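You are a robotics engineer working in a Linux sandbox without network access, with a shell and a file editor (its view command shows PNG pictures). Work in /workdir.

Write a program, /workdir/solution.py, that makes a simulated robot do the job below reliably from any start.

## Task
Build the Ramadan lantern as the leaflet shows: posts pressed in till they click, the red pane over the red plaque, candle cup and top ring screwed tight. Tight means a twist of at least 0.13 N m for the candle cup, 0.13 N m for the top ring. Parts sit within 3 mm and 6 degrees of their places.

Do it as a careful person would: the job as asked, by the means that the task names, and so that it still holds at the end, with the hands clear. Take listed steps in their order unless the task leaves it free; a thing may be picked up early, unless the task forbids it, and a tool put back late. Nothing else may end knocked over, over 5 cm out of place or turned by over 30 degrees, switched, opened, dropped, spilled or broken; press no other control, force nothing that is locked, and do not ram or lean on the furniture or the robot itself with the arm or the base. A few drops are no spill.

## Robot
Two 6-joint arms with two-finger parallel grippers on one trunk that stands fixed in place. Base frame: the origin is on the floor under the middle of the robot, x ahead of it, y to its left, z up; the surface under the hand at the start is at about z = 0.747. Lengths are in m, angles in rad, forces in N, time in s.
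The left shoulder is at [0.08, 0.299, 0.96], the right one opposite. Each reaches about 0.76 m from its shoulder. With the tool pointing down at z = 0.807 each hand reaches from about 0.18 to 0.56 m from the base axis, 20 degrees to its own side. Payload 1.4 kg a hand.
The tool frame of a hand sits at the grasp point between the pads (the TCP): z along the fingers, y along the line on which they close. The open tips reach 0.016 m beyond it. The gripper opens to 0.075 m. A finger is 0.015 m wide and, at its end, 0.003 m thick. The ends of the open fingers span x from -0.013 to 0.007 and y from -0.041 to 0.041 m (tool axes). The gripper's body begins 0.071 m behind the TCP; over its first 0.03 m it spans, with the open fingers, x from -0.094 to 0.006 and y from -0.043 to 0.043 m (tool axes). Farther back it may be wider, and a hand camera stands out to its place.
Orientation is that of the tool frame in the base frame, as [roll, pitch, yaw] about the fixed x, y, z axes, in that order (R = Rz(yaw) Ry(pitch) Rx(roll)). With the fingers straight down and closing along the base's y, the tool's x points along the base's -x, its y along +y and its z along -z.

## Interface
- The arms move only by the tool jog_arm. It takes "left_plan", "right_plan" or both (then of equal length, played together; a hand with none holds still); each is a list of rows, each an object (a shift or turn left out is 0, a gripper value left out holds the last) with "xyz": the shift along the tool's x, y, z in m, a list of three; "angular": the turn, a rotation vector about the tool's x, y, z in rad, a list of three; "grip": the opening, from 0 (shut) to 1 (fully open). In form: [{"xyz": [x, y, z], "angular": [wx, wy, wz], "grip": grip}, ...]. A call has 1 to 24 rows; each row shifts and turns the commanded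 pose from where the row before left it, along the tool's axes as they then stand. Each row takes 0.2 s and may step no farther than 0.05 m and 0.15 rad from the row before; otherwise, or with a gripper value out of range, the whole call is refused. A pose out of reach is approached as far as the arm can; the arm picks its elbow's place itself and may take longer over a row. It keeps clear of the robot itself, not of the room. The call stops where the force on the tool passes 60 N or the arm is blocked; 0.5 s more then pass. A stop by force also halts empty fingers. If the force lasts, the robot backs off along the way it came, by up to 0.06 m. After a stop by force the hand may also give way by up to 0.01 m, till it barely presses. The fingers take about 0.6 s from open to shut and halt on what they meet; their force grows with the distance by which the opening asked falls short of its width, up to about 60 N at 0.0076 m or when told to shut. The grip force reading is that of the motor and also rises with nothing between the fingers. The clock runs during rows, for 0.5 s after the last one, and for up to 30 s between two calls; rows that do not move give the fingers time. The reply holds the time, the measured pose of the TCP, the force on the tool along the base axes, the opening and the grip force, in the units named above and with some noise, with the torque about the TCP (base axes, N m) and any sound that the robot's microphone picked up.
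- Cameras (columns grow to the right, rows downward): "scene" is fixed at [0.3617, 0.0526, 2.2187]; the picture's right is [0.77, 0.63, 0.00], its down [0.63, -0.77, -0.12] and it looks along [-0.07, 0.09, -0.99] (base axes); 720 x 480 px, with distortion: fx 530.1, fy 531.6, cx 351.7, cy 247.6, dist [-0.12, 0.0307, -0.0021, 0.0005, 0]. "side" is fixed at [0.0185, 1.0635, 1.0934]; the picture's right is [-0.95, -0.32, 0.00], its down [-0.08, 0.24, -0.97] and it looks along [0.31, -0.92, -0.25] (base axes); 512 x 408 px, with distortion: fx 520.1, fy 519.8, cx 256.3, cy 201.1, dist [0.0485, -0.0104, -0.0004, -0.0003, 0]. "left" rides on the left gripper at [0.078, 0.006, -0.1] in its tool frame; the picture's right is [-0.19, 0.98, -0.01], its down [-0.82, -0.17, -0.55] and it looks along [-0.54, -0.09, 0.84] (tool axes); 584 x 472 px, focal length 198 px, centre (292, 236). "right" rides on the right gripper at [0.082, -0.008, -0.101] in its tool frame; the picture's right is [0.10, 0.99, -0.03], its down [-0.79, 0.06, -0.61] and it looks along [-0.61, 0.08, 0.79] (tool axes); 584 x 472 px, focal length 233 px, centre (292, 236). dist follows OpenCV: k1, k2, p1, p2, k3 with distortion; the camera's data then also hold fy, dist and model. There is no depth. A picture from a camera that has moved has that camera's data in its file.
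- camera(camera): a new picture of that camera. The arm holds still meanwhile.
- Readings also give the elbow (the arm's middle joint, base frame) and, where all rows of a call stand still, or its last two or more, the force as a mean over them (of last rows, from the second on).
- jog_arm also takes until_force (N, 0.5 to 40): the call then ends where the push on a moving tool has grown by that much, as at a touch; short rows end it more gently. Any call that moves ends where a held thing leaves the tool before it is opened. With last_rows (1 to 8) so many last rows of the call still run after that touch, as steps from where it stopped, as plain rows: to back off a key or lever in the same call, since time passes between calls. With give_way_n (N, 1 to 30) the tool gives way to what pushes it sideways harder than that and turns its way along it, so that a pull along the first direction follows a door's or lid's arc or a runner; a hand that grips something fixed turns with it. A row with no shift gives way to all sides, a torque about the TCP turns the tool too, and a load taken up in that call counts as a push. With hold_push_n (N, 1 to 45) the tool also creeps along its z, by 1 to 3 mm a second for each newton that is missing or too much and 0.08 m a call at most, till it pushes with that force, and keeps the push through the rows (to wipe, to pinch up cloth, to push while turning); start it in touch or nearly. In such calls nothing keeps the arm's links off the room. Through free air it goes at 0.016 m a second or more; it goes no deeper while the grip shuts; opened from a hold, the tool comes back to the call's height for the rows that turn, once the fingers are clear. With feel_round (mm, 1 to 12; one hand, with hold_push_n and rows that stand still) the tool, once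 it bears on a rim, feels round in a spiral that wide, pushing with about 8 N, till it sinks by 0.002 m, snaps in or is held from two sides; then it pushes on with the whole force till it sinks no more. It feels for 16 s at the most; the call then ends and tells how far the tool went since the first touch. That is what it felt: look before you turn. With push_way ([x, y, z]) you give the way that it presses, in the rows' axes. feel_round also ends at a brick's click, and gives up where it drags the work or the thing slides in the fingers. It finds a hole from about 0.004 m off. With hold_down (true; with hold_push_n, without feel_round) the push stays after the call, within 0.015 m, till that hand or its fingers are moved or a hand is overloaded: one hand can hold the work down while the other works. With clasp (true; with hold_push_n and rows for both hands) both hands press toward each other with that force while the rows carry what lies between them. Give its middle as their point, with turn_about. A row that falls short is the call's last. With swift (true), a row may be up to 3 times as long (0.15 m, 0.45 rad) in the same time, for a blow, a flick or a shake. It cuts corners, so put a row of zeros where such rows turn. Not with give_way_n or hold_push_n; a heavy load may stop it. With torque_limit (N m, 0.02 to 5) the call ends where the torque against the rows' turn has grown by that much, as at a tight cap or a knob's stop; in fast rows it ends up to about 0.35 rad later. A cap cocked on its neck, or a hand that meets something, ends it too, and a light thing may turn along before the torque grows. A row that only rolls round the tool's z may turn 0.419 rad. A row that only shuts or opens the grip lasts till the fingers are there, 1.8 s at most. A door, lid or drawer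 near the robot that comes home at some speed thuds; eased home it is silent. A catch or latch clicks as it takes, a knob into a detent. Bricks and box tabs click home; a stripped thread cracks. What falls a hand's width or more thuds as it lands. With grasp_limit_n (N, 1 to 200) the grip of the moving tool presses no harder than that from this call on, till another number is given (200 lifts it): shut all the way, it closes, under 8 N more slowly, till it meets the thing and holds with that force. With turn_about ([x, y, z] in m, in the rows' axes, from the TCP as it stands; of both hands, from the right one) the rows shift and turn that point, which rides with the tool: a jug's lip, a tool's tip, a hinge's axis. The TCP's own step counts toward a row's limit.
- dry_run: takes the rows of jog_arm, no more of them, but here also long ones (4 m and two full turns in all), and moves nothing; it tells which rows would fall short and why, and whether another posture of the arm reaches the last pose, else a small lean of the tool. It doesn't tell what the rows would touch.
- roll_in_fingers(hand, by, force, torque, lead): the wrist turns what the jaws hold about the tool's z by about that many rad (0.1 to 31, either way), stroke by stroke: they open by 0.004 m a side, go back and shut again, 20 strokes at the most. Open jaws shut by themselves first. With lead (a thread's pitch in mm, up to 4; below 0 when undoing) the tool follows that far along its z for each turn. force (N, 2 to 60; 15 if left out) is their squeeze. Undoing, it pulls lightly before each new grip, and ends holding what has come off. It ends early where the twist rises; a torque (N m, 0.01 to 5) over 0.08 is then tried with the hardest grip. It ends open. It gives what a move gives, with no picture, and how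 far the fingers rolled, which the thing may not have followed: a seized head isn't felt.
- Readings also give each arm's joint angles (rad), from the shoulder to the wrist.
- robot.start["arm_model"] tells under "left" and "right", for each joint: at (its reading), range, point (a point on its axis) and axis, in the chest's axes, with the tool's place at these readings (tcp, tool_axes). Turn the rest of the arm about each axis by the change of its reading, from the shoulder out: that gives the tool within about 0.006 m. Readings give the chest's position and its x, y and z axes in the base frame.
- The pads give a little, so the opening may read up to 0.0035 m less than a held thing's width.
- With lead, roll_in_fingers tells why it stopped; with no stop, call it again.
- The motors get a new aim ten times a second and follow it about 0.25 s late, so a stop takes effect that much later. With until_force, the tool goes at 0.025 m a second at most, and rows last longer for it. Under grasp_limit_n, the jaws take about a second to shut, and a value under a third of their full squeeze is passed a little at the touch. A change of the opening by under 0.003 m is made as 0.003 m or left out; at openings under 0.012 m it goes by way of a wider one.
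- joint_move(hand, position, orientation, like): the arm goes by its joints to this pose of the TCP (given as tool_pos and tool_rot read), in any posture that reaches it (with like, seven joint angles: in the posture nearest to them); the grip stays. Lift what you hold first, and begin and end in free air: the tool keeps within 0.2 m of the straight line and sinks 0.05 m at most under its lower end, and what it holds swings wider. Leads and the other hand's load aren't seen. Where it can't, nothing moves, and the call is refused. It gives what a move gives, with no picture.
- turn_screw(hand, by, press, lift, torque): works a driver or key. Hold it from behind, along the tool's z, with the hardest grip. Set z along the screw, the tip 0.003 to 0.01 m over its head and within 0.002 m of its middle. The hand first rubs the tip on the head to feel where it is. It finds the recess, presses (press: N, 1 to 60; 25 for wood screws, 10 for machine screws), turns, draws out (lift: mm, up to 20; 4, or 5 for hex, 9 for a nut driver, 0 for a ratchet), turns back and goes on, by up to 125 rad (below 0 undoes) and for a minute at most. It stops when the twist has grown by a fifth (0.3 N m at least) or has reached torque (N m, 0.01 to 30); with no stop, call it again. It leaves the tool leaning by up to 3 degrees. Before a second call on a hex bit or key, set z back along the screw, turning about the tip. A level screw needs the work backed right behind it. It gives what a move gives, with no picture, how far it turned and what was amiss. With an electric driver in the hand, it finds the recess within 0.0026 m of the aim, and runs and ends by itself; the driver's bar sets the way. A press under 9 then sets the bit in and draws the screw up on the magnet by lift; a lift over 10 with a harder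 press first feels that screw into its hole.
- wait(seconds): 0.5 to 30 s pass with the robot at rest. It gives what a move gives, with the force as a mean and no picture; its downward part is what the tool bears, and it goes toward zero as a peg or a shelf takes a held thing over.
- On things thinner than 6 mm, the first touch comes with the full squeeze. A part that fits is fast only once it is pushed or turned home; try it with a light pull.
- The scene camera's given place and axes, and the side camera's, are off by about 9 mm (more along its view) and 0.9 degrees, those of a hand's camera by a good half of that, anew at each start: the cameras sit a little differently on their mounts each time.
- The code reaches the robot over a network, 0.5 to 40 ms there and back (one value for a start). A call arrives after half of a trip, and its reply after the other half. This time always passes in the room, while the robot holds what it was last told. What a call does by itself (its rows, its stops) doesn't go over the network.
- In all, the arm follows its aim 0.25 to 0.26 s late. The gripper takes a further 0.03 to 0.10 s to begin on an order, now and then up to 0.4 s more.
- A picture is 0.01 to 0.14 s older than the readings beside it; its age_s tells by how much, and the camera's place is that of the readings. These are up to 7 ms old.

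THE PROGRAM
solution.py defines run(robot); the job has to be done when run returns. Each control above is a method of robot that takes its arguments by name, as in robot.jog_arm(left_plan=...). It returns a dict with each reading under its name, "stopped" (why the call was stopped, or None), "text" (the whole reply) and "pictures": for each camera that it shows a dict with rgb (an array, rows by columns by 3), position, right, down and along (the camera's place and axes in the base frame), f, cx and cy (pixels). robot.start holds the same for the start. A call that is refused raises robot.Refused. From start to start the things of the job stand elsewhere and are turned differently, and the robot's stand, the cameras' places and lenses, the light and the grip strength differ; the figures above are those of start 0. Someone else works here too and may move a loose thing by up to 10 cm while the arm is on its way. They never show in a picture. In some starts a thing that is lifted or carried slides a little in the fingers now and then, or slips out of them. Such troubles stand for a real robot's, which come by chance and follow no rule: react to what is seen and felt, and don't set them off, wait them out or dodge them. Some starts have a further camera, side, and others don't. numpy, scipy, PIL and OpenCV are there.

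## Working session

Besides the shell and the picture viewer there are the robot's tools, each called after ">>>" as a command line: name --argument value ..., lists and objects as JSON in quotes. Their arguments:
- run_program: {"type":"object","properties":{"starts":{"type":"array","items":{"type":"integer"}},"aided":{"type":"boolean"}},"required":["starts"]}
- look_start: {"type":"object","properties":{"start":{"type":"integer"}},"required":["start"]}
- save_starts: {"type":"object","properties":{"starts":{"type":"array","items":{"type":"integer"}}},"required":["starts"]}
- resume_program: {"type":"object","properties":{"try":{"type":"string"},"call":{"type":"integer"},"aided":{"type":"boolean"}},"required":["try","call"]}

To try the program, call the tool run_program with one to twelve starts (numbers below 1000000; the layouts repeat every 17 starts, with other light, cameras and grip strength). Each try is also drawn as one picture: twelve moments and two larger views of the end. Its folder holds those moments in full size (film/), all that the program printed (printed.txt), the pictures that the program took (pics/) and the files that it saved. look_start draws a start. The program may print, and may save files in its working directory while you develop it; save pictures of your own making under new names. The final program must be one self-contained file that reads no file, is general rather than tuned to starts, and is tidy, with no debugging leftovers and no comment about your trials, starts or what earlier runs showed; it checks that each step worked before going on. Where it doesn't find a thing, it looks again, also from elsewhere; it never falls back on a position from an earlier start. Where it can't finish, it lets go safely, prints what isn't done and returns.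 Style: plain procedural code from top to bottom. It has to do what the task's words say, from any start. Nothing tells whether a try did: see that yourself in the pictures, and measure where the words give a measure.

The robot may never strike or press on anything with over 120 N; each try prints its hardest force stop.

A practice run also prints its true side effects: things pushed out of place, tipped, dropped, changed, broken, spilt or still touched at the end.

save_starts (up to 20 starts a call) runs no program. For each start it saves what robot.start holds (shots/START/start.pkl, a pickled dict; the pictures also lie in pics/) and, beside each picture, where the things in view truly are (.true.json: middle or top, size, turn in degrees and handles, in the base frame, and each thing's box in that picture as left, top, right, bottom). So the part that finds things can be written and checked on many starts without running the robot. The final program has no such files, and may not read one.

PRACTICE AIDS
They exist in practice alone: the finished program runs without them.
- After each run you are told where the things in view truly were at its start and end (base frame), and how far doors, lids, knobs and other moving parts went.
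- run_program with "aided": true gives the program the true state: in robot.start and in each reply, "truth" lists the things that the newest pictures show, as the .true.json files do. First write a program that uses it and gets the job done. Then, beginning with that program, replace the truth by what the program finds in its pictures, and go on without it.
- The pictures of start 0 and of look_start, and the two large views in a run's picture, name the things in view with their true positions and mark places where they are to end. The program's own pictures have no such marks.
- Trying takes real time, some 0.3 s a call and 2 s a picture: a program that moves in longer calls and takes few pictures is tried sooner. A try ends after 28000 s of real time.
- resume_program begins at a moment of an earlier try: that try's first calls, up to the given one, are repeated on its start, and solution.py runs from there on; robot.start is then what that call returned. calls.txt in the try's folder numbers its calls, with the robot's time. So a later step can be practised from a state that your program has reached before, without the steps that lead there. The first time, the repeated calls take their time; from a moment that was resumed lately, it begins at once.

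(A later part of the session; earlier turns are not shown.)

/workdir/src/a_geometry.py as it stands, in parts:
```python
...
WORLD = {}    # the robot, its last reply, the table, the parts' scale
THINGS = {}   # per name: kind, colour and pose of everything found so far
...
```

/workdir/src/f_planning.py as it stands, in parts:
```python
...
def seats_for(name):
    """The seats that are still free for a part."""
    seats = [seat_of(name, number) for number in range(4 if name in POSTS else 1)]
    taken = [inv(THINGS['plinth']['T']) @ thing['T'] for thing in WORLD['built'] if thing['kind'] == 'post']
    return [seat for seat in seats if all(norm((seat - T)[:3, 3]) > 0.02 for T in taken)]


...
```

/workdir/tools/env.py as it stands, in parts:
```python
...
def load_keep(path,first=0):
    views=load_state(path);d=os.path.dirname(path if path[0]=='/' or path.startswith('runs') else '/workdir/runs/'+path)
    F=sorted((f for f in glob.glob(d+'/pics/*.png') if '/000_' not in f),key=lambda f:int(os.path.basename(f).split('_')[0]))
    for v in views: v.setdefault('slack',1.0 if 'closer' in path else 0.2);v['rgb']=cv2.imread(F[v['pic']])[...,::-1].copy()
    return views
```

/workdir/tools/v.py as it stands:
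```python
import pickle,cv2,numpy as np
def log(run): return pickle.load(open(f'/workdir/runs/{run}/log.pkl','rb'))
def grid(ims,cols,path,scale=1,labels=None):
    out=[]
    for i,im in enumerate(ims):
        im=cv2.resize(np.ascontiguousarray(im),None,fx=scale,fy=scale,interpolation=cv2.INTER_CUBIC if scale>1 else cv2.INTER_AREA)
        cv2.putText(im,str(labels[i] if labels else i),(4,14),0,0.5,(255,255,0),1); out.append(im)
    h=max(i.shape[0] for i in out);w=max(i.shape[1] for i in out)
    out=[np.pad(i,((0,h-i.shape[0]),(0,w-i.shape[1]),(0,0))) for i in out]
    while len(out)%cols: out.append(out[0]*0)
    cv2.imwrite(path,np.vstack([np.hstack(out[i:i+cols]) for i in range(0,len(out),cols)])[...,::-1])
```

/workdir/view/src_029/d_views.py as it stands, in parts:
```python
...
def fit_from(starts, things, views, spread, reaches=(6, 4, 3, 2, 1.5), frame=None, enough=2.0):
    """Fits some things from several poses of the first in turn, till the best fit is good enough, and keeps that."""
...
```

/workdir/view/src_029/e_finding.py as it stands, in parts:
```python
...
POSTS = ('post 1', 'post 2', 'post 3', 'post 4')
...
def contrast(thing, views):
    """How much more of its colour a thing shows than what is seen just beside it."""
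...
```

```bash
cd /workdir; cat tools/env.py tools/t3.py tools/det.py tools/lg.py tools/show.py tools/plan.py; ls view/cal; ls runs
```

```text
import os
os.environ['OPENBLAS_NUM_THREADS']='1'
import sys,glob,pickle,time
sys.path.insert(0,'/workdir/tools')
from v import grid
for f in sorted(glob.glob('/workdir/src/*.py')): exec(compile(open(f).read(),f,'exec'))
cv2.setNumThreads(1)
np.set_printoptions(precision=2,suppress=True,linewidth=200)
VERB=[1]
def note(*a,level=1):
    if level<=VERB[0]: print(*[round(float(x),3) if isinstance(x,(float,np.floating)) else x for x in a])
def short(n): return n.replace('lantern ', '').replace(' glass pane', '').replace('corner ', '').replace('candle cup', 'cup').replace('top ', '')
def load_survey(s):
    arm,views=pickle.load(open(sorted(glob.glob(f'/workdir/runs/*_start{s}/survey.pkl'))[0],'rb'))
    ARM.clear();SHAPES.clear();THINGS.clear();WORLD.clear();ARM.update(arm);WORLD['errors']=np.zeros(48)
    for h in HANDS: ARM[h].update(arm_from(np.zeros(24),h))
    WORLD['furniture']=TRUNK;WORLD['missed']=[]
    for v in views: v['other']=(PARKED[OTHER[v['hand']]],0.075);v['slack']=0.2
    place_views(views);make_shapes(1.0)
    th={}
    for v in views:
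        for t in v.pop('truth') or []:
            L=th.setdefault(short(t['name']),[])
            if all(norm(np.array(t['centre'])-u['centre'])>0.01 for u in L): L.append(t)
    return views,th
def load_cal(s):
    views,th=load_survey(s);arm,WORLD['errors'],P=pickle.load(open(f'/workdir/view/cal/{s}.pkl','rb'));[ARM[h].update(arm_from(x,h)) for h,x in zip(HANDS,WORLD['errors'].reshape(2,-1))];place_views(views)
    return views,th,P
def draw(v,things,zoom=4,pad=14,size=360):
    M=[]
    for t in things:
        o=outline(t['kind'],apply(inv(t['T']),v['T'][:3,3]));M.append(apply(t['T'],o[:,:3]))
    M=np.vstack(M);ok=~hidden(M,v['T'][:3,3],np.vstack([solids_of(things),in_the_way(v,all_but(*things))]))
    uv=project(v,M);a=np.clip(uv.min(0)-pad,0,[570,460]).astype(int);b=np.clip(uv.max(0)+pad,a+8,[584,472]).astype(int)
    zoom=size/max(b-a)
    im=cv2.resize((255*(v['rgb'][a[1]:b[1],a[0]:b[0]]/255.)**0.8).astype(np.uint8),None,fx=zoom,fy=zoom,interpolation=cv2.INTER_CUBIC)
    for p in (uv[ok]-a+0.5)*zoom-0.5:
        if np.abs(p).max()<5000: cv2.circle(im,tuple(np.round(p*16).astype(int)),12,(0,255,255),-1,cv2.LINE_AA,4)
    return im[::-1,::-1]
def load_stage(s,tag='p'):
    views,th,P=load_cal(s);a,w,t=pickle.load(open(f'/workdir/view/cal/{tag}{s}.pkl','rb'))[:3];ARM.update(a);WORLD.update(w);THINGS.update(t);place_views(views);make_shapes(w['mm']/MM)
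    return views,th,P
def load_state(path):
    calls,arm,world,things,extra=pickle.load(open(path if path[0]=='/' or path.startswith('runs') else '/workdir/runs/'+path,'rb'))
    ARM.clear();SHAPES.clear();THINGS.clear();WORLD.clear();ARM.update(arm);WORLD.update(world);THINGS.update(things);make_shapes(WORLD['mm']/MM);WORLD.setdefault('missed',[])
    return extra
def load_keep(path,first=0):
    views=load_state(path);d=os.path.dirname(path if path[0]=='/' or path.startswith('runs') else '/workdir/runs/'+path)
    F=sorted((f for f in glob.glob(d+'/pics/*.png') if '/000_' not in f),key=lambda f:int(os.path.basename(f).split('_')[0]))
    for v in views: v.setdefault('slack',1.0 if 'closer' in path else 0.2);v['rgb']=cv2.imread(F[v['pic']])[...,::-1].copy()
    return views
exec(open('/workdir/tools/env.py').read())
VERB[0]=0
def d(o): return f"{o['hand'][0]}{np.degrees(np.arctan2(-o['at'][2,0],-o['at'][2,2])):.0f}"+(f"@{apply(o['at'],PAD*UP)[2]/WORLD['mm']:.0f}" if abs(apply(o['at'],PAD*UP)[2]/WORLD['mm']-GRIPS[thing['kind']][0][0])>4 else '')+(f"s{np.degrees(norm(rotvec((o['at']@o['hold'])[:3,:3]))):.0f}" if norm(rotvec((o['at']@o['hold'])[:3,:3]))>0.01 else '')
for s in map(int,sys.argv[1:]):
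    views,th,P=load_stage(s,'d');mm=WORLD['mm'];WORLD['panes']=read_leaflet(views);pl=THINGS['plinth'];WORLD['built']=[pl]
    out=[];t=time.time()
    for n in ['cup','candle','post 1','post 2','post 3','post 4',*WORLD['panes'],'roof','ring']:
        if n=='candle':
            out.append('cupstroke %.1f'%max(stroke_option(h,pl['T'][:3,3]+0.043*UP,obstacles(all_but(THINGS['cup'])))[0] for h in HANDS))
            t0=time.time();T=building_spot();out.append(f"[{time.time()-t0:.0f}s move {norm((T-pl['T'])[:3,3])*1000:.0f} r {[round(1000*norm((T[:3,3]-foot(h))[:2])) for h in HANDS]}]");pl['T']=T;THINGS['cup']['T']=T@seat_of('cup')
        thing=THINGS[n];seats=[pl['T']@x for x in seats_for(n)];po=pick_options(thing);room=obstacles(all_but(thing))
        c,o=transfer(thing['kind'],po,seats,room)
        if not o or c>0.7: out.append(f"{n[:2]} "+(f"{c:.1f}{d(o)}" if o else f'NONE({len(po)})'))
        for k in range(3):
            if not o or place_option(thing['kind'],o['hand'],o['hold'],seats,room)[0]<HAND_OVER: break
            thing.update(hold=o['hold'],width=o['width']);t0=time.time();m=hand_over_option(thing,o['hand'],seats);o=m and m[0]
            out.append(f"->{d(o) if o else 'FAIL'}({time.time()-t0:.0f}s)")
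        thing['T']=seat=seats[0];WORLD['built'].append(thing)
    out.append('stroke %.1f'%max(stroke_option(h,seat[:3,3]+0.03*UP,obstacles(all_but(thing)))[0] for h in HANDS))
    print(s,round(time.time()-t),' '.join(out),flush=True)
exec(open('/workdir/tools/env.py').read())
VERB[0]=int(os.environ.get('V',1))
for s in map(int,sys.argv[1:]):
    views,th,P=load_stage(s);t=[time.time()]
    miss=find_parts(['roof','post 1','post 2','post 3','post 4','cup','ring'],views,bench());t.append(time.time())
    miss+=find_parts([*PANE_COLOURS,'candle'],views,bench());t.append(time.time())
    miss=find_parts(miss,views,bench())
    names=[n for n in THINGS if n.split()[0] in th and n!='leaflet'];A=np.array([middle(THINGS[n]) for n in names]);W=np.eye(4)
    for it in range(4):
        TT=[min(th[n.split()[0]],key=lambda t:norm(apply(W,a)-t['centre'])) for n,a in zip(names,A)];B=np.array([t['centre'] for t in TT])
        w=norm(apply(W,A)-B)<[0.05,0.02,0.01,0.006][it];a,b=A[w].mean(0),B[w].mean(0)
        R=Rotation.align_vectors(np.r_[B[w]-b,[UP*9]],np.r_[A[w]-a,[UP*9]])[0].as_matrix();W=pose(R,b-R@a)
    out=[]
    for n,a,tt in zip(names,A,TT):
        k=THINGS[n]['kind'];dy=np.degrees(wrap(bearing((W@THINGS[n]['T'])[:3,0])-np.radians(tt['yaw']),2*np.pi/SYMMETRY[k])) if SYMMETRY[k] else 0
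        e=(apply(W,a)-tt['centre'])*1000
        out.append(f"{n[:2]} {THINGS[n]['score']*100:.0f}"+(f"[{e[0]:.0f} {e[1]:.0f} {e[2]:.0f} y{dy:.0f}]" if np.abs(e).max()>2 or abs(dy)>3 else ''))
    print(s,np.diff(t).round(),f"s {WORLD['mm']*1000/(th['plinth'][0]['size'][0]/0.132):.3f}",miss,' '.join(out),flush=True)
    pickle.dump((ARM,WORLD,THINGS,W),open(f'view/cal/d{s}.pkl','wb'))
grid([draw(v,[t],size=300) for n,t in THINGS.items() if n not in('post 2','post 3','post 4','blue') for v in best_views(t,views,3)[::2]],6,'view/a.png')
"""compact digest of a run's log"""
import sys,re,glob
for d in sorted(sum([glob.glob(f'/workdir/runs/{a}*') for a in sys.argv[1:]],[])):
    print('=====',d.split('/')[-1]);cur=[];lan=[];held=[];taps=0;st=[];fmax=0
    for l in open(d+'/log.txt'):
        w=l.replace('[',' ').replace(']',' ').split()
        if not w: continue
        if not l.startswith('#'):
            if not l.startswith('  ') and 'Traceback' not in l: cur.append('!!'+l.strip()[:110])
            continue
        k=w[1]
        if k=='closer': cur.append('cl'+[x for x in w[2:] if '.' in x][0][:4])
        elif k=='option': cur.append(f'{w[3][0]}{float(w[4]):.0f}/{w[2][:4]}')
        elif k=='pregrasp': cur.append(f'pg{w[2][:4]}+{w[3][:4]}')
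        elif k=='gripped': cur.append('w'+w[-1][2:])
        elif k=='lantern': lan.append((float(w[4]),int(w[3])))
        elif k=='held': held.append((float(w[3]),int(w[2])))
        elif k=='tap': taps+=1
        elif k=='seated':
            v=[x for x in w[2:] if '.' in x];cur.append('seat'+v[0][:4]+' z'+v[3])
        elif k=='stroke': st.append(l)
        elif k=='strokes': cur.append(' '.join(w[1:]))
        elif k=='>>' and 'snap' not in l: cur.append('>>'+l[10:70].strip())
        elif k=='==':
            if w[2].startswith(('over','on','trouble')): continue
            if st: cur.append(f"{len(st)} strokes "+' '.join(re.search(r'\[(.*?)\]',st[-1]).group(1).replace(',','').split()[-6:]))
            if lan: cur.append('lan %.2f/%d'%(min(lan)[0],max(t for _,t in lan)))
            if held: cur.append('held %.2f/%d taps %d F%.0f'%(min(held)[0],max(t for _,t in held),taps,fmax))
            i=w.index('sim');print(w[0],' '.join(w[2:i]),w[i+1],(w[i+3]+' '+w[i+5] if w[2]=='end:' else ''),' '.join(cur));cur=[];lan=[];held=[];taps=0;st=[];fmax=0
        if 'F' in w and k in('tap','down'): i=w.index('F');fmax=max(fmax,*[abs(float(x)) for x in w[i+1:i+4]])
exec(open('/workdir/tools/env.py').read())
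ims=[]
for pat in sys.argv[2:]:
  for f in sorted(glob.glob(f'runs/{sys.argv[1]}*/keep_*{pat}*.pkl')):
    views=load_keep(f);L=[a['load'] for a in ARM.values() if a['load']]
    if os.environ.get('T'): L=[THINGS[n] for n in os.environ['T'].split(',')]
    if os.environ.get('B') or not L: L=L+WORLD['built']
    ims+=[draw(v,L,size=int(os.environ.get('S',380)),pad=int(os.environ.get('P',14))) for v in views]
grid(ims,int(os.environ.get('C',4)),'view/a.png')
exec(open('/workdir/tools/env.py').read())
VERB[0]=0
def plan(views,extra=()):
    c=0.002;corner=shift(-0.25,-0.45,WORLD['table']+0.006);size=np.array([560,760])
    im=mosaic(views,lambda v:v['rgb'],[corner],size,c)[0].clip(0,255).astype(np.uint8).copy()
    px=lambda P:((np.asarray(P)[...,:2]-corner[:2,3])/c)[...,::-1].round().astype(np.int32)
    for t in THINGS.values(): cv2.polylines(im,[cv2.convexHull(px(skin(t)))],True,(0,255,255),1)
    for h in HANDS:
        for r in (0.05,0.3,0.5): cv2.circle(im,tuple(map(int,px(foot(h)))),int(r/c),(255,0,255),1)
    for P in extra: cv2.polylines(im,[cv2.convexHull(px(P))],True,(255,0,0),1)
    return im[::-1,::-1]
if __name__=='__main__':
    ims=[]
    for s in map(int,sys.argv[1:]):
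        views,th,P=load_stage(s,'d');ims.append(plan(views))
        print(s,[(n,[round(norm((middle(THINGS[n])-foot(h))[:2]),2) for h in HANDS]) for n in (*PANE_COLOURS,'ring','candle')])
    grid(ims,2,'view/a.png')
0.pkl
1.pkl
10.pkl
11.pkl
12.pkl
13.pkl
14.pkl
15.pkl
16.pkl
2.pkl
3.pkl
4.pkl
5.pkl
6.pkl
7.pkl
8.pkl
9.pkl
d0.pkl
d1.pkl
d10.pkl
d11.pkl
d12.pkl
d13.pkl
d14.pkl
d15.pkl
d16.pkl
d2.pkl
d3.pkl
d4.pkl
d5.pkl
d6.pkl
d7.pkl
d8.pkl
d9.pkl
p0.pkl
p1.pkl
p10.pkl
p11.pkl
p12.pkl
p13.pkl
p14.pkl
p15.pkl
p16.pkl
p2.pkl
p3.pkl
p4.pkl
p5.pkl
p6.pkl
p7.pkl
p8.pkl
p9.pkl
003_start0
004_start0
004_start10
004_start17
005_start0
006_start0
007_start0
008_start0
009_start0
010_start0
011_start0
012_start0
013_start0
014_start0
014_start1
014_start2
014_start3
014_start4
014_start5
014_start6
014_start7
014_start8
015_start10
015_start11
015_start12
015_start13
015_start14
015_start15
015_start16
015_start9
017_start17
018_start17
019_start17
020_start17
021_start17
022_start17
023_start17
024_start17
025_start17
026_start17
027_start17
028_start18
028_start19
028_start22
028_start34
029_start19
029_start34
```

```bash
cd /workdir; grep -v "^#[0-9]*    " runs/029_start19/log.txt | cut -c1-200 | grep -E "==|stroke|closer|pregrasp|gripped|seated|option|slide|spot" | head -150
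```

```text
#88 == survey: sim 135s real 225s cpu 71s pics 42
#94 closer cup 1.09 [0.84 0.25 0.9 ] [-0.06 -0.28  0.97]
#94 option 0.15 left 25.0
#97 pregrasp 0.804 0.887 [-0.15  1.49 -0.18]
#101 gripped 0.032 F [-0.49  0.03  0.2 ] M [-0.01, -0.04, 0.01] w 0.032
#106 == overcup: sim 201s real 285s cpu 74s pics 47
#172 seated cup 0.746 [0.11 0.25 3.88] [ 0.15  0.49 -0.  ]
#172 == oncup: sim 244s real 362s cpu 76s pics 71
#172 strokes left 3.6 0.25
#192 stroke left 3.6 [0.12, 0.07, 0.07, 0.11, 0.06, 0.07, 0.04, 0.07, 0.05, 0.05] 0.031 [-4.8, 2.0, 6.9]
#210 stroke left 3.6 [0.06, 0.06, 0.05, 0.06, 0.05, 0.07, 0.06, 0.08, 0.03, -0.01] 0.032 [-6.0, 4.2, 8.5]
#229 stroke left 3.6 [0.1, 0.11, 0.08, 0.08, 0.07, 0.03, 0.07, 0.04, 0.03, 0.03] 0.032 [-4.0, 1.9, 8.8]
#246 stroke left 3.6 [0.05, 0.04, 0.08, 0.03, 0.08, 0.07, 0.08, 0.04, 0.04, 0.05] 0.031 [-2.8, 0.7, 9.6]
#263 stroke left 3.6 [0.06, 0.09, 0.1, 0.09, 0.09, 0.06, 0.07, 0.03, 0.04, 0.02] 0.031 [-5.4, 2.1, 11.2]
#280 stroke left 3.6 [0.06, 0.09, 0.02, 0.07, 0.09, 0.05, 0.03, 0.03, 0.03, 0.01] 0.031 [-0.8, -1.7, 10.8]
#292 stroke left 3.6 [0.08, 0.2, 0.26, 0.39] 0.032 [-0.5, 0.4, 23.4]
#297 spot 3.922 [0.21 0.24 0.36 0.34 0.17 0.15 0.14]
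#297 slide 0.0 left [-122.7   -56.41    0.  ] [-0.    0.   -0.79]
#312 == cup: sim 433s real 637s cpu 92s pics 83
#319 closer candle 0.97 [ 1.29 -1.68 -0.91] [-0.29  0.09 -2.84]
#319 option 0.138 right 15.0
#322 pregrasp 0.729 0.319 [ 0.73 -0.38 -0.87]
#325 gripped 0.022 F [-0.18 -0.23  0.85] M [0.0, 0.06, -0.03] w 0.021
#331 == overcandle: sim 476s real 685s cpu 99s pics 88
#352 seated candle 0.792 [-0.43  0.19  0.95] [ 0.06  0.05 -0.25]
#352 == oncandle: sim 490s real 705s cpu 100s pics 96
#352 == candle: sim 490s real 705s cpu 100s pics 96
#359 closer post 2 1.08 [-0.05  0.59 -0.18] [0.   0.04 0.22]
#359 option 0.151 left 15.0
#362 pregrasp 0.846 0.464 [-2.   -0.04  0.14]
#366 gripped 0.016 F [-1.69  0.16  0.37] M [0.02, 0.0, -0.04] w 0.016
#372 == overpost 2: sim 529s real 750s cpu 104s pics 101
#398 seated post 2 0.834 [-0.03  0.03  0.76] [0.   0.31 0.37]
#398 == onpost 2: sim 546s real 779s cpu 104s pics 109
#398 == post 2: sim 546s real 779s cpu 104s pics 109
#409 closer post 4 0.979 [ 0.57 -0.39 -1.28] [0.11 0.37 7.69]
#409 option 0.162 left 15.0
#412 pregrasp 0.754 0.333 [ 0.74  0.35 -1.05]
#419 gripped 0.016 F [0.87 0.37 0.05] M [-0.01, 0.01, -0.03] w 0.016
#425 == overpost 4: sim 605s real 850s cpu 111s pics 114
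#451 seated post 4 0.827 [-0.07  0.24  0.47] [ 0.23  0.12 -0.06]
#451 == onpost 4: sim 623s real 884s cpu 112s pics 122
#451 == post 4: sim 623s real 884s cpu 112s pics 122
#459 closer post 1 1.126 [-0.35  0.39  0.96] [-0.26  0.26  0.08]
#459 option 0.181 left 15.0
#462 pregrasp 0.829 0.79 [-0.48 -0.57  0.21]
#468 gripped 0.016 F [-1.19  0.05 -0.07] M [0.01, -0.01, 0.01] w 0.016
#473 == overpost 1: sim 669s real 940s cpu 118s pics 127
#496 seated post 1 0.862 [-0.34  0.57  0.14] [0.06 0.22 0.49]
#496 == onpost 1: sim 684s real 970s cpu 119s pics 135
#496 == post 1: sim 684s real 970s cpu 119s pics 135
#505 closer post 3 1.119 [ 0.42 -0.22 -0.8 ] [0.03 0.06 4.9 ]
#505 option 0.186 left 15.0
#508 pregrasp 0.829 0.703 [-1.05  0.2   0.63]
#518 gripped 0.016 F [1.66 0.78 1.28] M [0.01, 0.01, 0.0] w 0.016
#524 == overpost 3: sim 738s real 1041s cpu 125s pics 140
#543 seated post 3 0.86 [-0.7  -0.16  0.69] [-0.16  0.02  0.47]
#543 == onpost 3: sim 750s real 1067s cpu 126s pics 148
#543 == post 3: sim 750s real 1067s cpu 126s pics 148
#551 closer green 1.099 [0.37 0.31 0.21] [-0.28 -0.06 -0.51]
#551 option 0.58 right 35.0
#554 pregrasp 0.718 0.76 [ 0.18 -3.14  0.24]
#560 gripped 0.003 F [ 0.44 -0.12  0.08] M [0.07, -0.05, -0.04] w 0.002
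#566 == overgreen: sim 798s real 1121s cpu 129s pics 153
#591 seated green 0.809 [ 0.02 -0.54 -1.01] [-0.14 -0.01 -0.13]
#591 == ongreen: sim 820s real 1165s cpu 130s pics 161
#591 == green: sim 820s real 1165s cpu 130s pics 161
#599 closer blue 0.979 [1.   0.51 1.42] [-0.06 -0.04  0.03]
#599 option 1.124 right 15.0
#602 pregrasp 0.84 0.569 [-0.81 -0.8   0.92]
#606 gripped 0.003 F [0.29 0.18 0.57] M [0.02, 0.0, -0.02] w 0.002
#612 == overblue: sim 871s real 1232s cpu 138s pics 166
#635 seated blue 0.814 [ 0.3   0.24 -1.01] [ 0.07 -0.3  -0.35]
#635 == onblue: sim 892s real 1271s cpu 139s pics 174
#635 == blue: sim 892s real 1271s cpu 139s pics 174
#645 closer yellow 1.106 [0.28 0.64 0.02] [0.29 0.08 0.27]
#645 option 0.449 right 25.0
#648 pregrasp 0.797 0.623 [ 0.12 -1.66 -1.38]
#653 gripped 0.003 F [-0.33 -0.15 -0.14] M [0.03, -0.03, -0.02] w 0.002
#658 == overyellow: sim 944s real 1328s cpu 143s pics 179
#677 seated yellow 0.86 [ 0.12  0.34 -0.24] [-0.08 -0.12 -0.06]
#677 == onyellow: sim 962s real 1363s cpu 144s pics 187
#677 == yellow: sim 962s real 1363s cpu 144s pics 187
#685 closer red 0.981 [ 1.2  -0.17  0.69] [-0.04  0.1  -0.07]
#685 option 0.47 right 25.0
#688 pregrasp 0.757 0.533 [-0.72 -1.67 -0.62]
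#692 gripped 0.003 F [-0.61  0.23  0.32] M [0.01, 0.02, 0.01] w 0.002
#698 == overred: sim 1006s real 1416s cpu 148s pics 192
#725 seated red 0.8 [ 0.07  0.85 -0.2 ] [ 0.34 -1.25  0.03]
#725 == onred: sim 1032s real 1476s cpu 151s pics 200
#725 == red: sim 1032s real 1476s cpu 151s pics 200
#733 closer roof 0.956 [-0.   -0.68  1.01] [-0.45 -0.38 -0.15]
#733 option 0.146 right 15.0
#736 pregrasp 0.782 0.571 [ 0.48  0.7  -1.61]
#740 gripped 0.043 F [0.76 0.05 0.78] M [0.09, 0.08, 0.01] w 0.041
#745 == overroof: sim 1069s real 1519s cpu 154s pics 205
#761 seated roof 0.651 [0.38 0.53 0.67] [-0.37 -0.37 -0.06]
#761 == onroof: sim 1079s real 1541s cpu 156s pics 213
#761 == roof: sim 1079s real 1541s cpu 156s pics 213
#769 closer ring 0.89 [ 0.21 -0.73  0.89] [ 0.03 -2.48 -0.81]
#769 option 3.055 left 67.0
#773 pregrasp 0.697 0.696 [ 0.68  2.06 -1.35]
#780 gripped 0.022 F [-0.38  0.51  1.86] M [-0.1, -0.05, -0.09] w 0.022
#786 == overring: sim 1129s real 1601s cpu 160s pics 218
#826 seated ring 0.583 [ 0.25 -0.53  3.15] [-2.52  2.85  3.09]
#826 == onring: sim 1177s real 1726s cpu 185s pics 234
#826 strokes right 2.6 0.45
#845 stroke right 2.672 [0.02, 0.07, 0.09, 0.04, 0.04, -0.01, 0.04, 0.09] 0.005 [-1.8, -5.2, 5.9]
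#856 stroke right 1.566 [0.06, 0.12, 0.06, 0.05, 0.03] 0.033 [-3.1, -4.6, 7.4]
#867 stroke right 1.625 [0.05, 0.09, 0.07, 0.05, 0.02] 0.005 [-2.1, -1.9, 7.4]
#879 stroke right 1.525 [0.06, 0.05, 0.09, 0.06, 0.01] 0.033 [1.3, 1.4, 14.7]
#890 stroke right 1.572 [0.06, 0.04, 0.07, 0.07, 0.05] 0.005 [-2.3, -2.4, 9.2]
#901 stroke right 1.6 [0.05, 0.05, 0.04, 0.01, 0.06] 0.033 [-1.5, -2.3, 10.5]
#912 stroke right 1.525 [0.05, 0.09, 0.03, 0.07, 0.03] 0.005 [1.4, 4.3, 13.5]
#923 stroke right 1.529 [0.05, 0.06, 0.05, 0.04, 0.05] 0.033 [1.9, 2.6, 13.7]
#934 stroke right 1.463 [0.03, 0.07, 0.04, 0.04] 0.005 [-2.2, -3.5, 9.2]
#945 stroke right 1.594 [0.09, 0.05, 0.08, 0.03, 0.04] 0.033 [-3.2, -3.0, 8.8]
#956 stroke right 1.533 [0.09, 0.06, 0.05, 0.07, 0.07] 0.005 [-3.0, -1.6, 9.4]
#967 stroke right 1.549 [0.05, 0.02, 0.05, 0.06, 0.08] 0.033 [2.5, 2.7, 14.2]
#978 stroke right 1.497 [0.04, 0.04, 0.05, 0.17, 0.1] 0.005 [-1.1, 0.5, 26.1]
#987 stroke right 1.537 [0.42, 0.2] 0.033 [-0.3, -1.6, 22.5]
#992 == ring: sim 1395s real 2104s cpu 215s pics 250
#993 == end: sim 1400s real 2107s cpu 215s pics 250
```

```bash
cd /workdir; grep -l "left the tool" runs/*/*.txt; grep -h -B6 -A3 "left the tool" runs/*/log.txt runs/*/printed.txt | cut -c1-260 | head -80; ls runs/029_start19 | grep -v keep_ ; ls runs/029_start19/film
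```

```text
runs/026_start17/printed.txt
runs/027_start17/printed.txt
#299    TRUE [('plinth', [0.325, 0.104, 0.761], -34.0, 0), ('candle', [0.326, 0.104, 0.81], -70.0, 0)]
#299 == candle: sim 448s real 106s cpu 11s pics 17
#306 closer post 1 0.987 [ 0.15 -1.29  0.28] [-0.3   0.12 -2.64]
#306 option 0.004 left 15.0
#309 pregrasp 0.779 0.677 [-2.1   1.76  1.17]
#314 gripped 0.015 F [0.77 0.93 0.33] M [0.02, 0.02, -0.03] w 0.014
#315    >> {'stopped': 'stopped in row 8 (left hand): the held thing left the tool; the commanded pose is now the measured one', 'stopped in row 8 (left hand)': 'the held thing left the tool; the commanded pose is now the measured one'}
Traceback (most recent call last):
  File "solution.py", line 1696, in run
    try: _run(Proxy(robot))
--
    ~~~~~^^^^^^^^^^^^^^^^^^^^^^^^^^^^^^^^^^^^^^^^^^^^^^^^^^^^^^^^^^^^^^^^^^^^^^
  File "solution.py", line 1264, in drive
    jog(hand, [{'xyz': D[:3, 3].tolist(), 'angular': rotvec(D[:3, :3]).tolist()} for D in steps] + [STILL] * still, **options)
    ~~~^^^^^^^^^^^^^^^^^^^^^^^^^^^^^^^^^^^^^^^^^^^^^^^^^^^^^^^^^^^^^^^^^^^^^^^^^^^^^^^^^^^^^^^^^^^^^^^^^^^^^^^^^^^^^^^^^^^^^^^
  File "solution.py", line 1251, in jog
    raise RuntimeError(f"the {hand} arm stopped: {reply['stopped'] or 'out of reach'}")
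RuntimeError: the left arm stopped: stopped in row 8 (left hand): the held thing left the tool; the commanded pose is now the measured one

#315 == end: sim 476s real 135s cpu 13s pics 21
--
#414    TRUE [('plinth', [0.325, 0.103, 0.761], -34.0, 0), ('post', [0.239, 0.555, 0.816], -89.0, 0), ('post', [0.242, 0.469, 0.815], -99.0, 0), ('post', [0.336, 0.049, 0.814], 58.0, 0), ('post', [0.271, 0.094, 0.814], 56.0, 0)]
#414 == post 2: sim 586s real 281s cpu 15s pics 38
#423 closer post 3 1.09 [ 0.44 -0.03  0.2 ] [0.1  0.   0.47]
#423 option 0.0 left 15.0
#426 pregrasp 0.786 0.346 [-0.21 -0.02 -0.2 ]
#430 gripped 0.015 F [-0.36 -0.15  1.22] M [0.01, 0.03, 0.04] w 0.014
#433    >> {'stopped': 'stopped in row 7 (left hand): the held thing left the tool; the commanded pose is now the measured one', 'heard': 'thud', 'stopped in row 7 (left hand)': 'the held thing left the tool; the commanded pose is now the measured one'}
Traceback (most recent call last):
  File "solution.py", line 1690, in run
    try: _run(Proxy(robot))
--
    ~~~~~^^^^^^^^^^^^^^^^^^^^^^^^^^^^^^^^^^^^^^^^^^^^^^^^^^^^^^^^^^^^^^^^^^^^^^^^^^^^^^^^^^^^
  File "solution.py", line 1264, in drive
    jog(hand, [{'xyz': D[:3, 3].tolist(), 'angular': rotvec(D[:3, :3]).tolist()} for D in steps] + [STILL] * still, **options)
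    ~~~^^^^^^^^^^^^^^^^^^^^^^^^^^^^^^^^^^^^^^^^^^^^^^^^^^^^^^^^^^^^^^^^^^^^^^^^^^^^^^^^^^^^^^^^^^^^^^^^^^^^^^^^^^^^^^^^^^^^^^^
  File "solution.py", line 1251, in jog
    raise RuntimeError(f"the {hand} arm stopped: {reply['stopped'] or 'out of reach'}")
RuntimeError: the left arm stopped: stopped in row 7 (left hand): the held thing left the tool; the commanded pose is now the measured one

#433 == end: sim 629s real 325s cpu 18s pics 42
calls.txt
film
film.png
log.txt
pics
printed.txt
solution.py
state_blue.pkl
state_candle.pkl
state_cup.pkl
state_end.pkl
state_green.pkl
state_onblue.pkl
state_oncandle.pkl
state_oncup.pkl
state_ongreen.pkl
state_onpost1.pkl
state_onpost2.pkl
state_onpost3.pkl
state_onpost4.pkl
state_onred.pkl
state_onring.pkl
state_onroof.pkl
state_onyellow.pkl
state_overblue.pkl
state_overcandle.pkl
state_overcup.pkl
state_overgreen.pkl
state_overpost1.pkl
state_overpost2.pkl
state_overpost3.pkl
state_overpost4.pkl
state_overred.pkl
state_overring.pkl
state_overroof.pkl
state_overyellow.pkl
state_post1.pkl
state_post2.pkl
state_post3.pkl
state_post4.pkl
state_red.pkl
state_ring.pkl
state_roof.pkl
state_survey.pkl
state_yellow.pkl
00_0s.png
01_37s.png
02_88s.png
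03_135s.png
04_226s.png
05_317s.png
06_494s.png
07_677s.png
08_841s.png
09_989s.png
10_1220s.png
11_1400s.png
```

```bash
cd /workdir; python3 tools/plan.py 1 2 7 8
```

```text
1 [('red', [np.float64(0.66), np.float64(0.39)]), ('green', [np.float64(0.62), np.float64(0.33)]), ('blue', [np.float64(0.67), np.float64(0.43)]), ('yellow', [np.float64(0.59), np.float64(0.28)]), ('ring', [np.float64(0.43), np.float64(0.85)]), ('candle', [np.float64(0.76), np.float64(0.51)])]
2 [('red', [np.float64(0.8), np.float64(0.43)]), ('green', [np.float64(0.77), np.float64(0.37)]), ('blue', [np.float64(0.76), np.float64(0.29)]), ('yellow', [np.float64(0.78), np.float64(0.32)]), ('ring', [np.float64(0.46), np.float64(0.75)]), ('candle', [np.float64(0.78), np.float64(0.49)])]
7 [('red', [np.float64(0.71), np.float64(0.33)]), ('green', [np.float64(0.74), np.float64(0.39)]), ('blue', [np.float64(0.77), np.float64(0.44)]), ('yellow', [np.float64(0.68), np.float64(0.27)]), ('ring', [np.float64(0.51), np.float64(0.9)]), ('candle', [np.float64(0.7), np.float64(0.52)])]
8 [('red', [np.float64(0.58), np.float64(0.62)]), ('green', [np.float64(0.62), np.float64(0.69)]), ('blue', [np.float64(0.56), np.float64(0.58)]), ('yellow', [np.float64(0.53), np.float64(0.54)]), ('ring', [np.float64(0.48), np.float64(1.08)]), ('candle', [np.float64(0.56), np.float64(0.78)])]
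```

View /workdir/view/a.png

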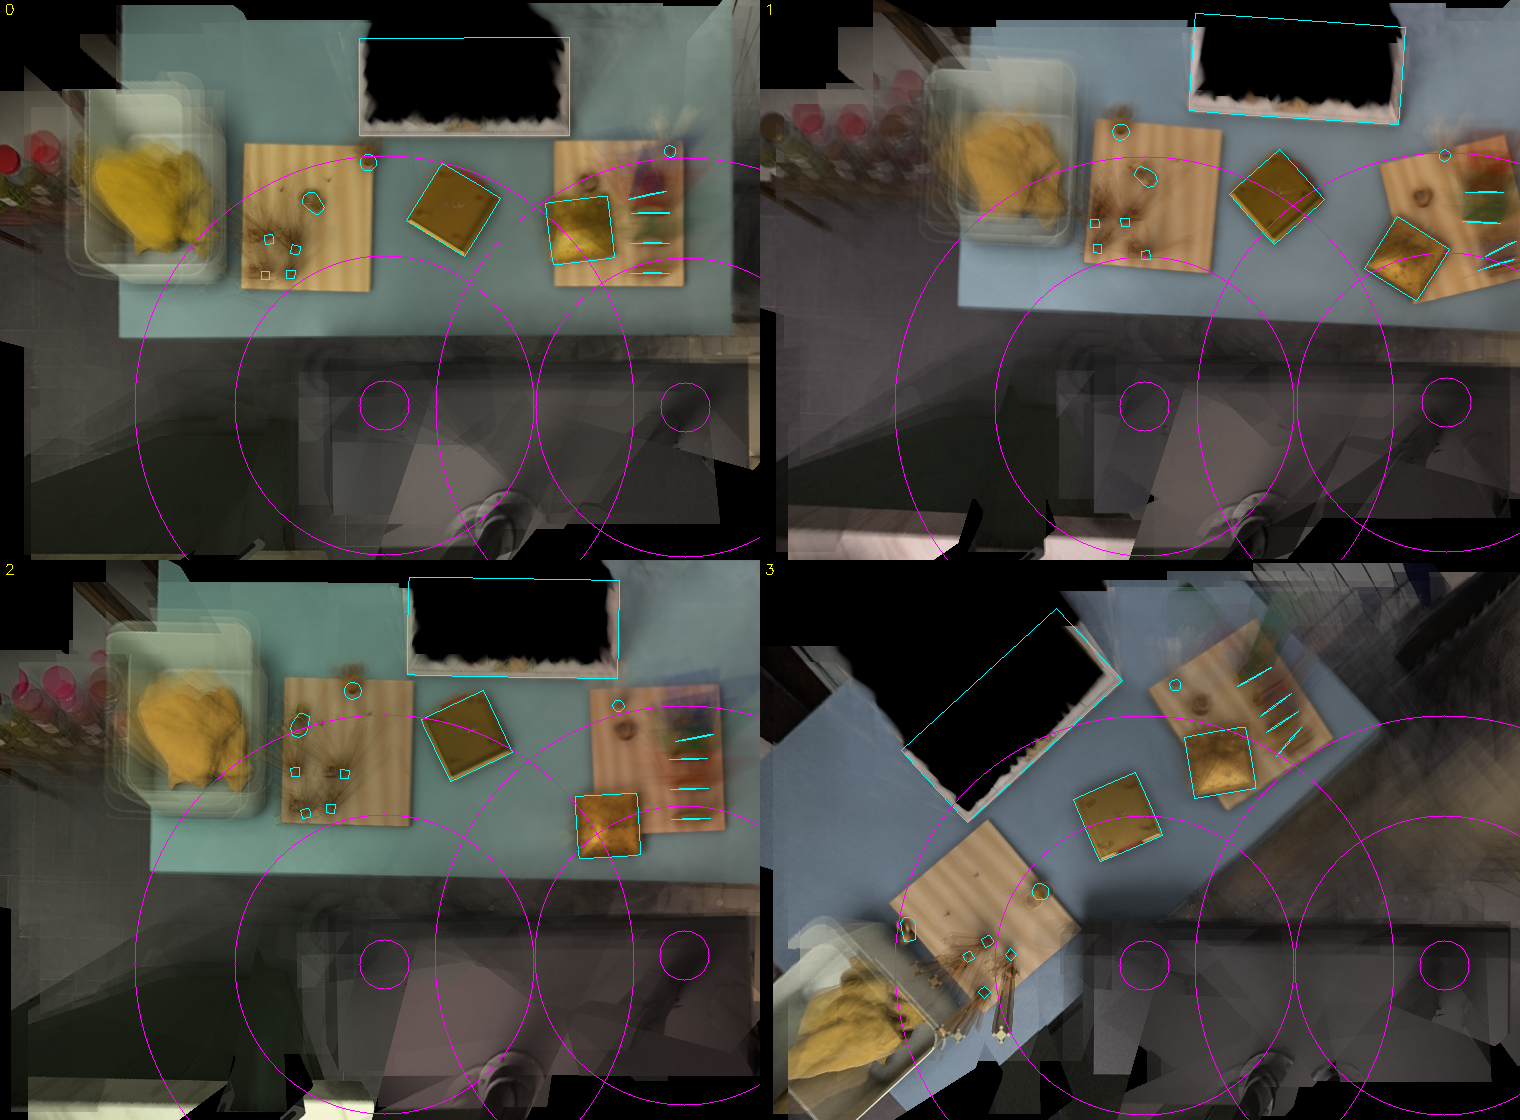

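```bash
cd /workdir; grep -h ">>" runs/02[5-9]*/log.txt runs/02[5-7]*/printed.txt 2>/dev/null | sed 's/^#[0-9]* *//' | cut -c1-120 | sort | uniq -c | sort -rn | head; grep -B8 -A4 "snap" runs/029_start19/log.txt | cut -c1-170 | head -60
```

```text
     10 >> {'heard': 'snap'}
      1 >> {'stopped': 'stopped in row 8 (left hand): the held thing left the tool; the commanded pose is now the measured one',
      1 >> {'stopped': 'stopped in row 7 (left hand): the held thing left the tool; the commanded pose is now the measured one',
#379    held 0 0.81 [ 0.05  0.6  -0.55] [-0.21  0.05  0.78]
#379    at [-2.34  0.76  4.3 ]
#387    tap [ 0.03  0.31 -4.71] F [-1.7  1.2 -0.1] M [-0.04, 0.05, 0.0] w 0.016
#389    lantern right 1 0.752 [ 0.02 -0.03  0.  ] [-0.05 -0.02 -0.02]
#389    lantern left 0 0.819 [-0.38  0.31 -0.01] [0.02 0.07 0.05]
#389    held 0 0.772 [ 0.07 -0.44  0.39] [ 0.4  -0.09 -0.74]
#389    seen [ 0.36  0.27 -4.25]
#390    down [-0.65 -0.15  1.92] F [-1.6  1.5  3.5] M [0.02, -0.02, -0.01] w 0.016
#393    >> {'heard': 'snap'}
#398    lantern right 0 0.762 [-0.02 -0.01 -0.05] [0.07 0.   0.03]
#398    lantern left 0 0.826 [-0.04  0.67  1.34] [-0.15  0.23 -0.09]
#398 seated post 2 0.834 [-0.03  0.03  0.76] [0.   0.31 0.37]
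#398    TRUE [('plinth', [0.342, -0.014, 0.762], -8.0, 0), ('post', [0.365, 0.396, 0.822], -95.0, 0), ('post', [0.39, 0.023, 0.819], -97.0, 0), ('post', [0.416, 0.401, 0.
--
#434    held 0 0.834 [-0.45  0.02 -0.11] [-0.14  0.15 -0.12]
#434    at [-1.6  -0.57  3.89]
#438    tap [-0.38  0.39 -4.79] F [-0.3  1.1  0.5] M [-0.01, 0.06, 0.03] w 0.016
#440    lantern right 0 0.858 [ 0.02 -0.14  0.11] [ 0.05 -0.13 -0.13]
#440    lantern left 0 0.802 [-0.18  0.38 -0.25] [0.   0.11 0.19]
#440    held 0 0.827 [-0.34 -0.13 -0.35] [-0.03  0.22  0.17]
#440    seen [-0.58  0.   -4.96]
#441    down [-0.3   0.38  1.16] F [ 4.1 -5.5  5.3] M [0.03, 0.04, 0.05] w 0.016
#446    >> {'heard': 'snap'}
#451    lantern right 0 0.856 [-0.02  0.23 -0.05] [-0.02 -0.01  0.1 ]
#451    lantern left 0 0.821 [0.74 0.12 0.51] [-0.05  0.02  0.1 ]
#451 seated post 4 0.827 [-0.07  0.24  0.47] [ 0.23  0.12 -0.06]
#451    TRUE [('plinth', [0.342, -0.014, 0.762], -8.0, 0), ('post', [0.378, -0.061, 0.819], -97.0, 0), ('post', [0.39, 0.023, 0.819], -97.0, 0), ('post', [0.416, 0.401, 0
--
#480    held 0 0.829 [-0.02  0.17  0.14] [ 0.13  0.16 -0.04]
#480    at [-1.16 -0.06  4.51]
#485    tap [-0.31 -0.07 -4.87] F [ 1.3 -1.1  0.4] M [0.03, 0.0, -0.01] w 0.016
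#487    lantern right 0 0.854 [-0.01  0.03  0.  ] [ 0.01  0.   -0.  ]
#487    lantern left 0 0.862 [-0.37 -0.03  0.26] [-0.06  0.   -0.12]
#487    held 0 0.845 [-0.07 -0.04  0.18] [-0.03 -0.07 -0.03]
#487    seen [-0.33  0.18 -4.92]
#488    down [0.3  0.55 1.28] F [0.6 0.7 2.3] M [0.0, 0.04, -0.02] w 0.016
#491    >> {'heard': 'snap'}
#496    lantern right 0 0.861 [-0.13 -0.07  0.14] [-0.03  0.09 -0.  ]
#496    lantern left 0 0.861 [ 0.44 -0.24  0.38] [ 0.07 -0.01 -0.  ]
#496 seated post 1 0.862 [-0.34  0.57  0.14] [0.06 0.22 0.49]
#496    TRUE [('plinth', [0.342, -0.014, 0.762], -8.0, 0), ('post', [0.378, -0.061, 0.819], -97.0, 0), ('post', [0.39, 0.023, 0.819], -97.0, 0), ('post', [0.416, 0.401, 0
--
#531    held 0 0.805 [ 0.37 -0.04  0.13] [-0.01 -0.12 -0.01]
#531    at [-0.66  0.9   4.88]
#533    tap [-0.22  0.09 -5.19] F [0.1 0.  0.8] M [-0.01, 0.03, 0.01] w 0.016
#535    lantern right 0 0.867 [ 0.1  -0.24  0.13] [-0.03  0.    0.05]
#535    lantern left 2 0.744 [-0.04 -0.07 -0.7 ] [ 0.03  0.04 -0.11]
#535    held 0 0.826 [-0.14  0.03 -0.17] [ 0.03  0.1  -0.18]
#535    seen [-0.61  0.05 -4.83]
#536    down [-0.71  0.24  1.64] F [ 2.4 -2.8  7.2] M [0.04, 0.04, -0.04] w 0.016
#538    >> {'heard': 'snap'}
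#543    lantern right 0 0.829 [-0.2   0.13 -0.17] [-0.01  0.08  0.  ]
#543    lantern left 0 0.813 [ 0.43 -0.41  0.54] [-0.11 -0.24  0.08]
#543 seated post 3 0.86 [-0.7  -0.16  0.69] [-0.16  0.02  0.47]
#543    TRUE [('plinth', [0.342, -0.014, 0.762], -8.0, 0), ('post', [0.378, -0.061, 0.819], -97.0, 0), ('post', [0.39, 0.023, 0.819], -97.0, 0), ('post', [0.294, -0.05, 0
```

```bash
cd /workdir; cat > tools/t8.py <<'EOF'
"""scores of seated parts, present and absent"""
exec(open('/workdir/tools/env.py').read())
for run in sys.argv[1:]:
    F=sorted(glob.glob(f'runs/{run}*/keep_*seated*.pkl'))
    for f in F:
        views=load_keep(f);order=['cup','candle',*POSTS,*WORLD['panes'],'roof','ring']
        n=[k for k in THINGS if k.replace(' ','')==f.split('seated')[1][:-4]][0];t=THINGS[n]
        if len(WORLD['furniture'])==0: continue
        s=fit_from([t['T']],[t],views,(2,2,4,2,2,2));c=contrast(t,views);WORLD['built'].append(t)
        rest=[k for k in order if all(k!=b['name'] for b in WORLD['built'])];out=''
        if rest:
            u=THINGS[rest[0]]
            for seat in seats_for(rest[0]):
                S=THINGS['plinth']['T']@seat;s2=fit_from([S],[u],views,(2,2,4,2,2,2));out+=f" {s2:.2f}/{contrast(u,views):.2f}"
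            out=rest[0]+out
        print(run,n,f'{s:.2f}/{c:.2f}','  absent',out)
EOF
python3 tools/t8.py 029_start19 029_start34
```

```text
029_start19 cup 0.73/0.38   absent candle 0.23/-0.05
029_start19 candle 0.79/0.32   absent post 1 0.17/0.14 0.07/-0.07 0.16/-0.02 0.17/0.09
029_start19 post 2 0.84/0.54   absent post 1 0.17/-0.21 0.17/0.12 0.18/-0.18
029_start19 post 4 0.82/0.40   absent post 1 0.24/0.16 0.15/-0.10
029_start19 post 1 0.87/0.15   absent post 3 0.17/-0.01
029_start19 post 3 0.86/0.50   absent green 0.15/0.00
029_start19 green 0.79/0.86   absent blue 0.27/0.00
029_start19 blue 0.81/0.43   absent yellow 0.12/0.04
029_start19 yellow 0.86/0.47   absent red 0.17/0.04
029_start19 red 0.80/0.82   absent roof 0.28/0.01
029_start19 roof 0.80/0.59   absent ring 0.29/-0.05
029_start19 ring 0.70/0.56   absent 
029_start34 cup 0.74/0.47   absent candle 0.22/-0.10
029_start34 candle 0.76/0.20   absent post 1 0.13/-0.01 0.15/0.01 0.24/0.00 0.23/0.09
029_start34 post 3 0.86/0.60   absent post 1 0.14/-0.06 0.23/-0.02 0.14/-0.07
029_start34 post 4 0.87/0.56   absent post 1 0.10/-0.05 0.20/0.00
029_start34 post 1 0.82/0.33   absent post 2 0.25/0.15
029_start34 post 2 0.82/0.38   absent yellow 0.18/0.12
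029_start34 yellow 0.83/0.02   absent green 0.26/0.00
029_start34 green 0.81/0.85   absent blue 0.12/0.00
029_start34 blue 0.81/0.81   absent red 0.19/0.02
029_start34 red 0.63/0.69   absent roof 0.21/0.18
029_start34 roof 0.73/0.38   absent ring 0.32/-0.02
029_start34 ring 0.60/0.70   absent 
```

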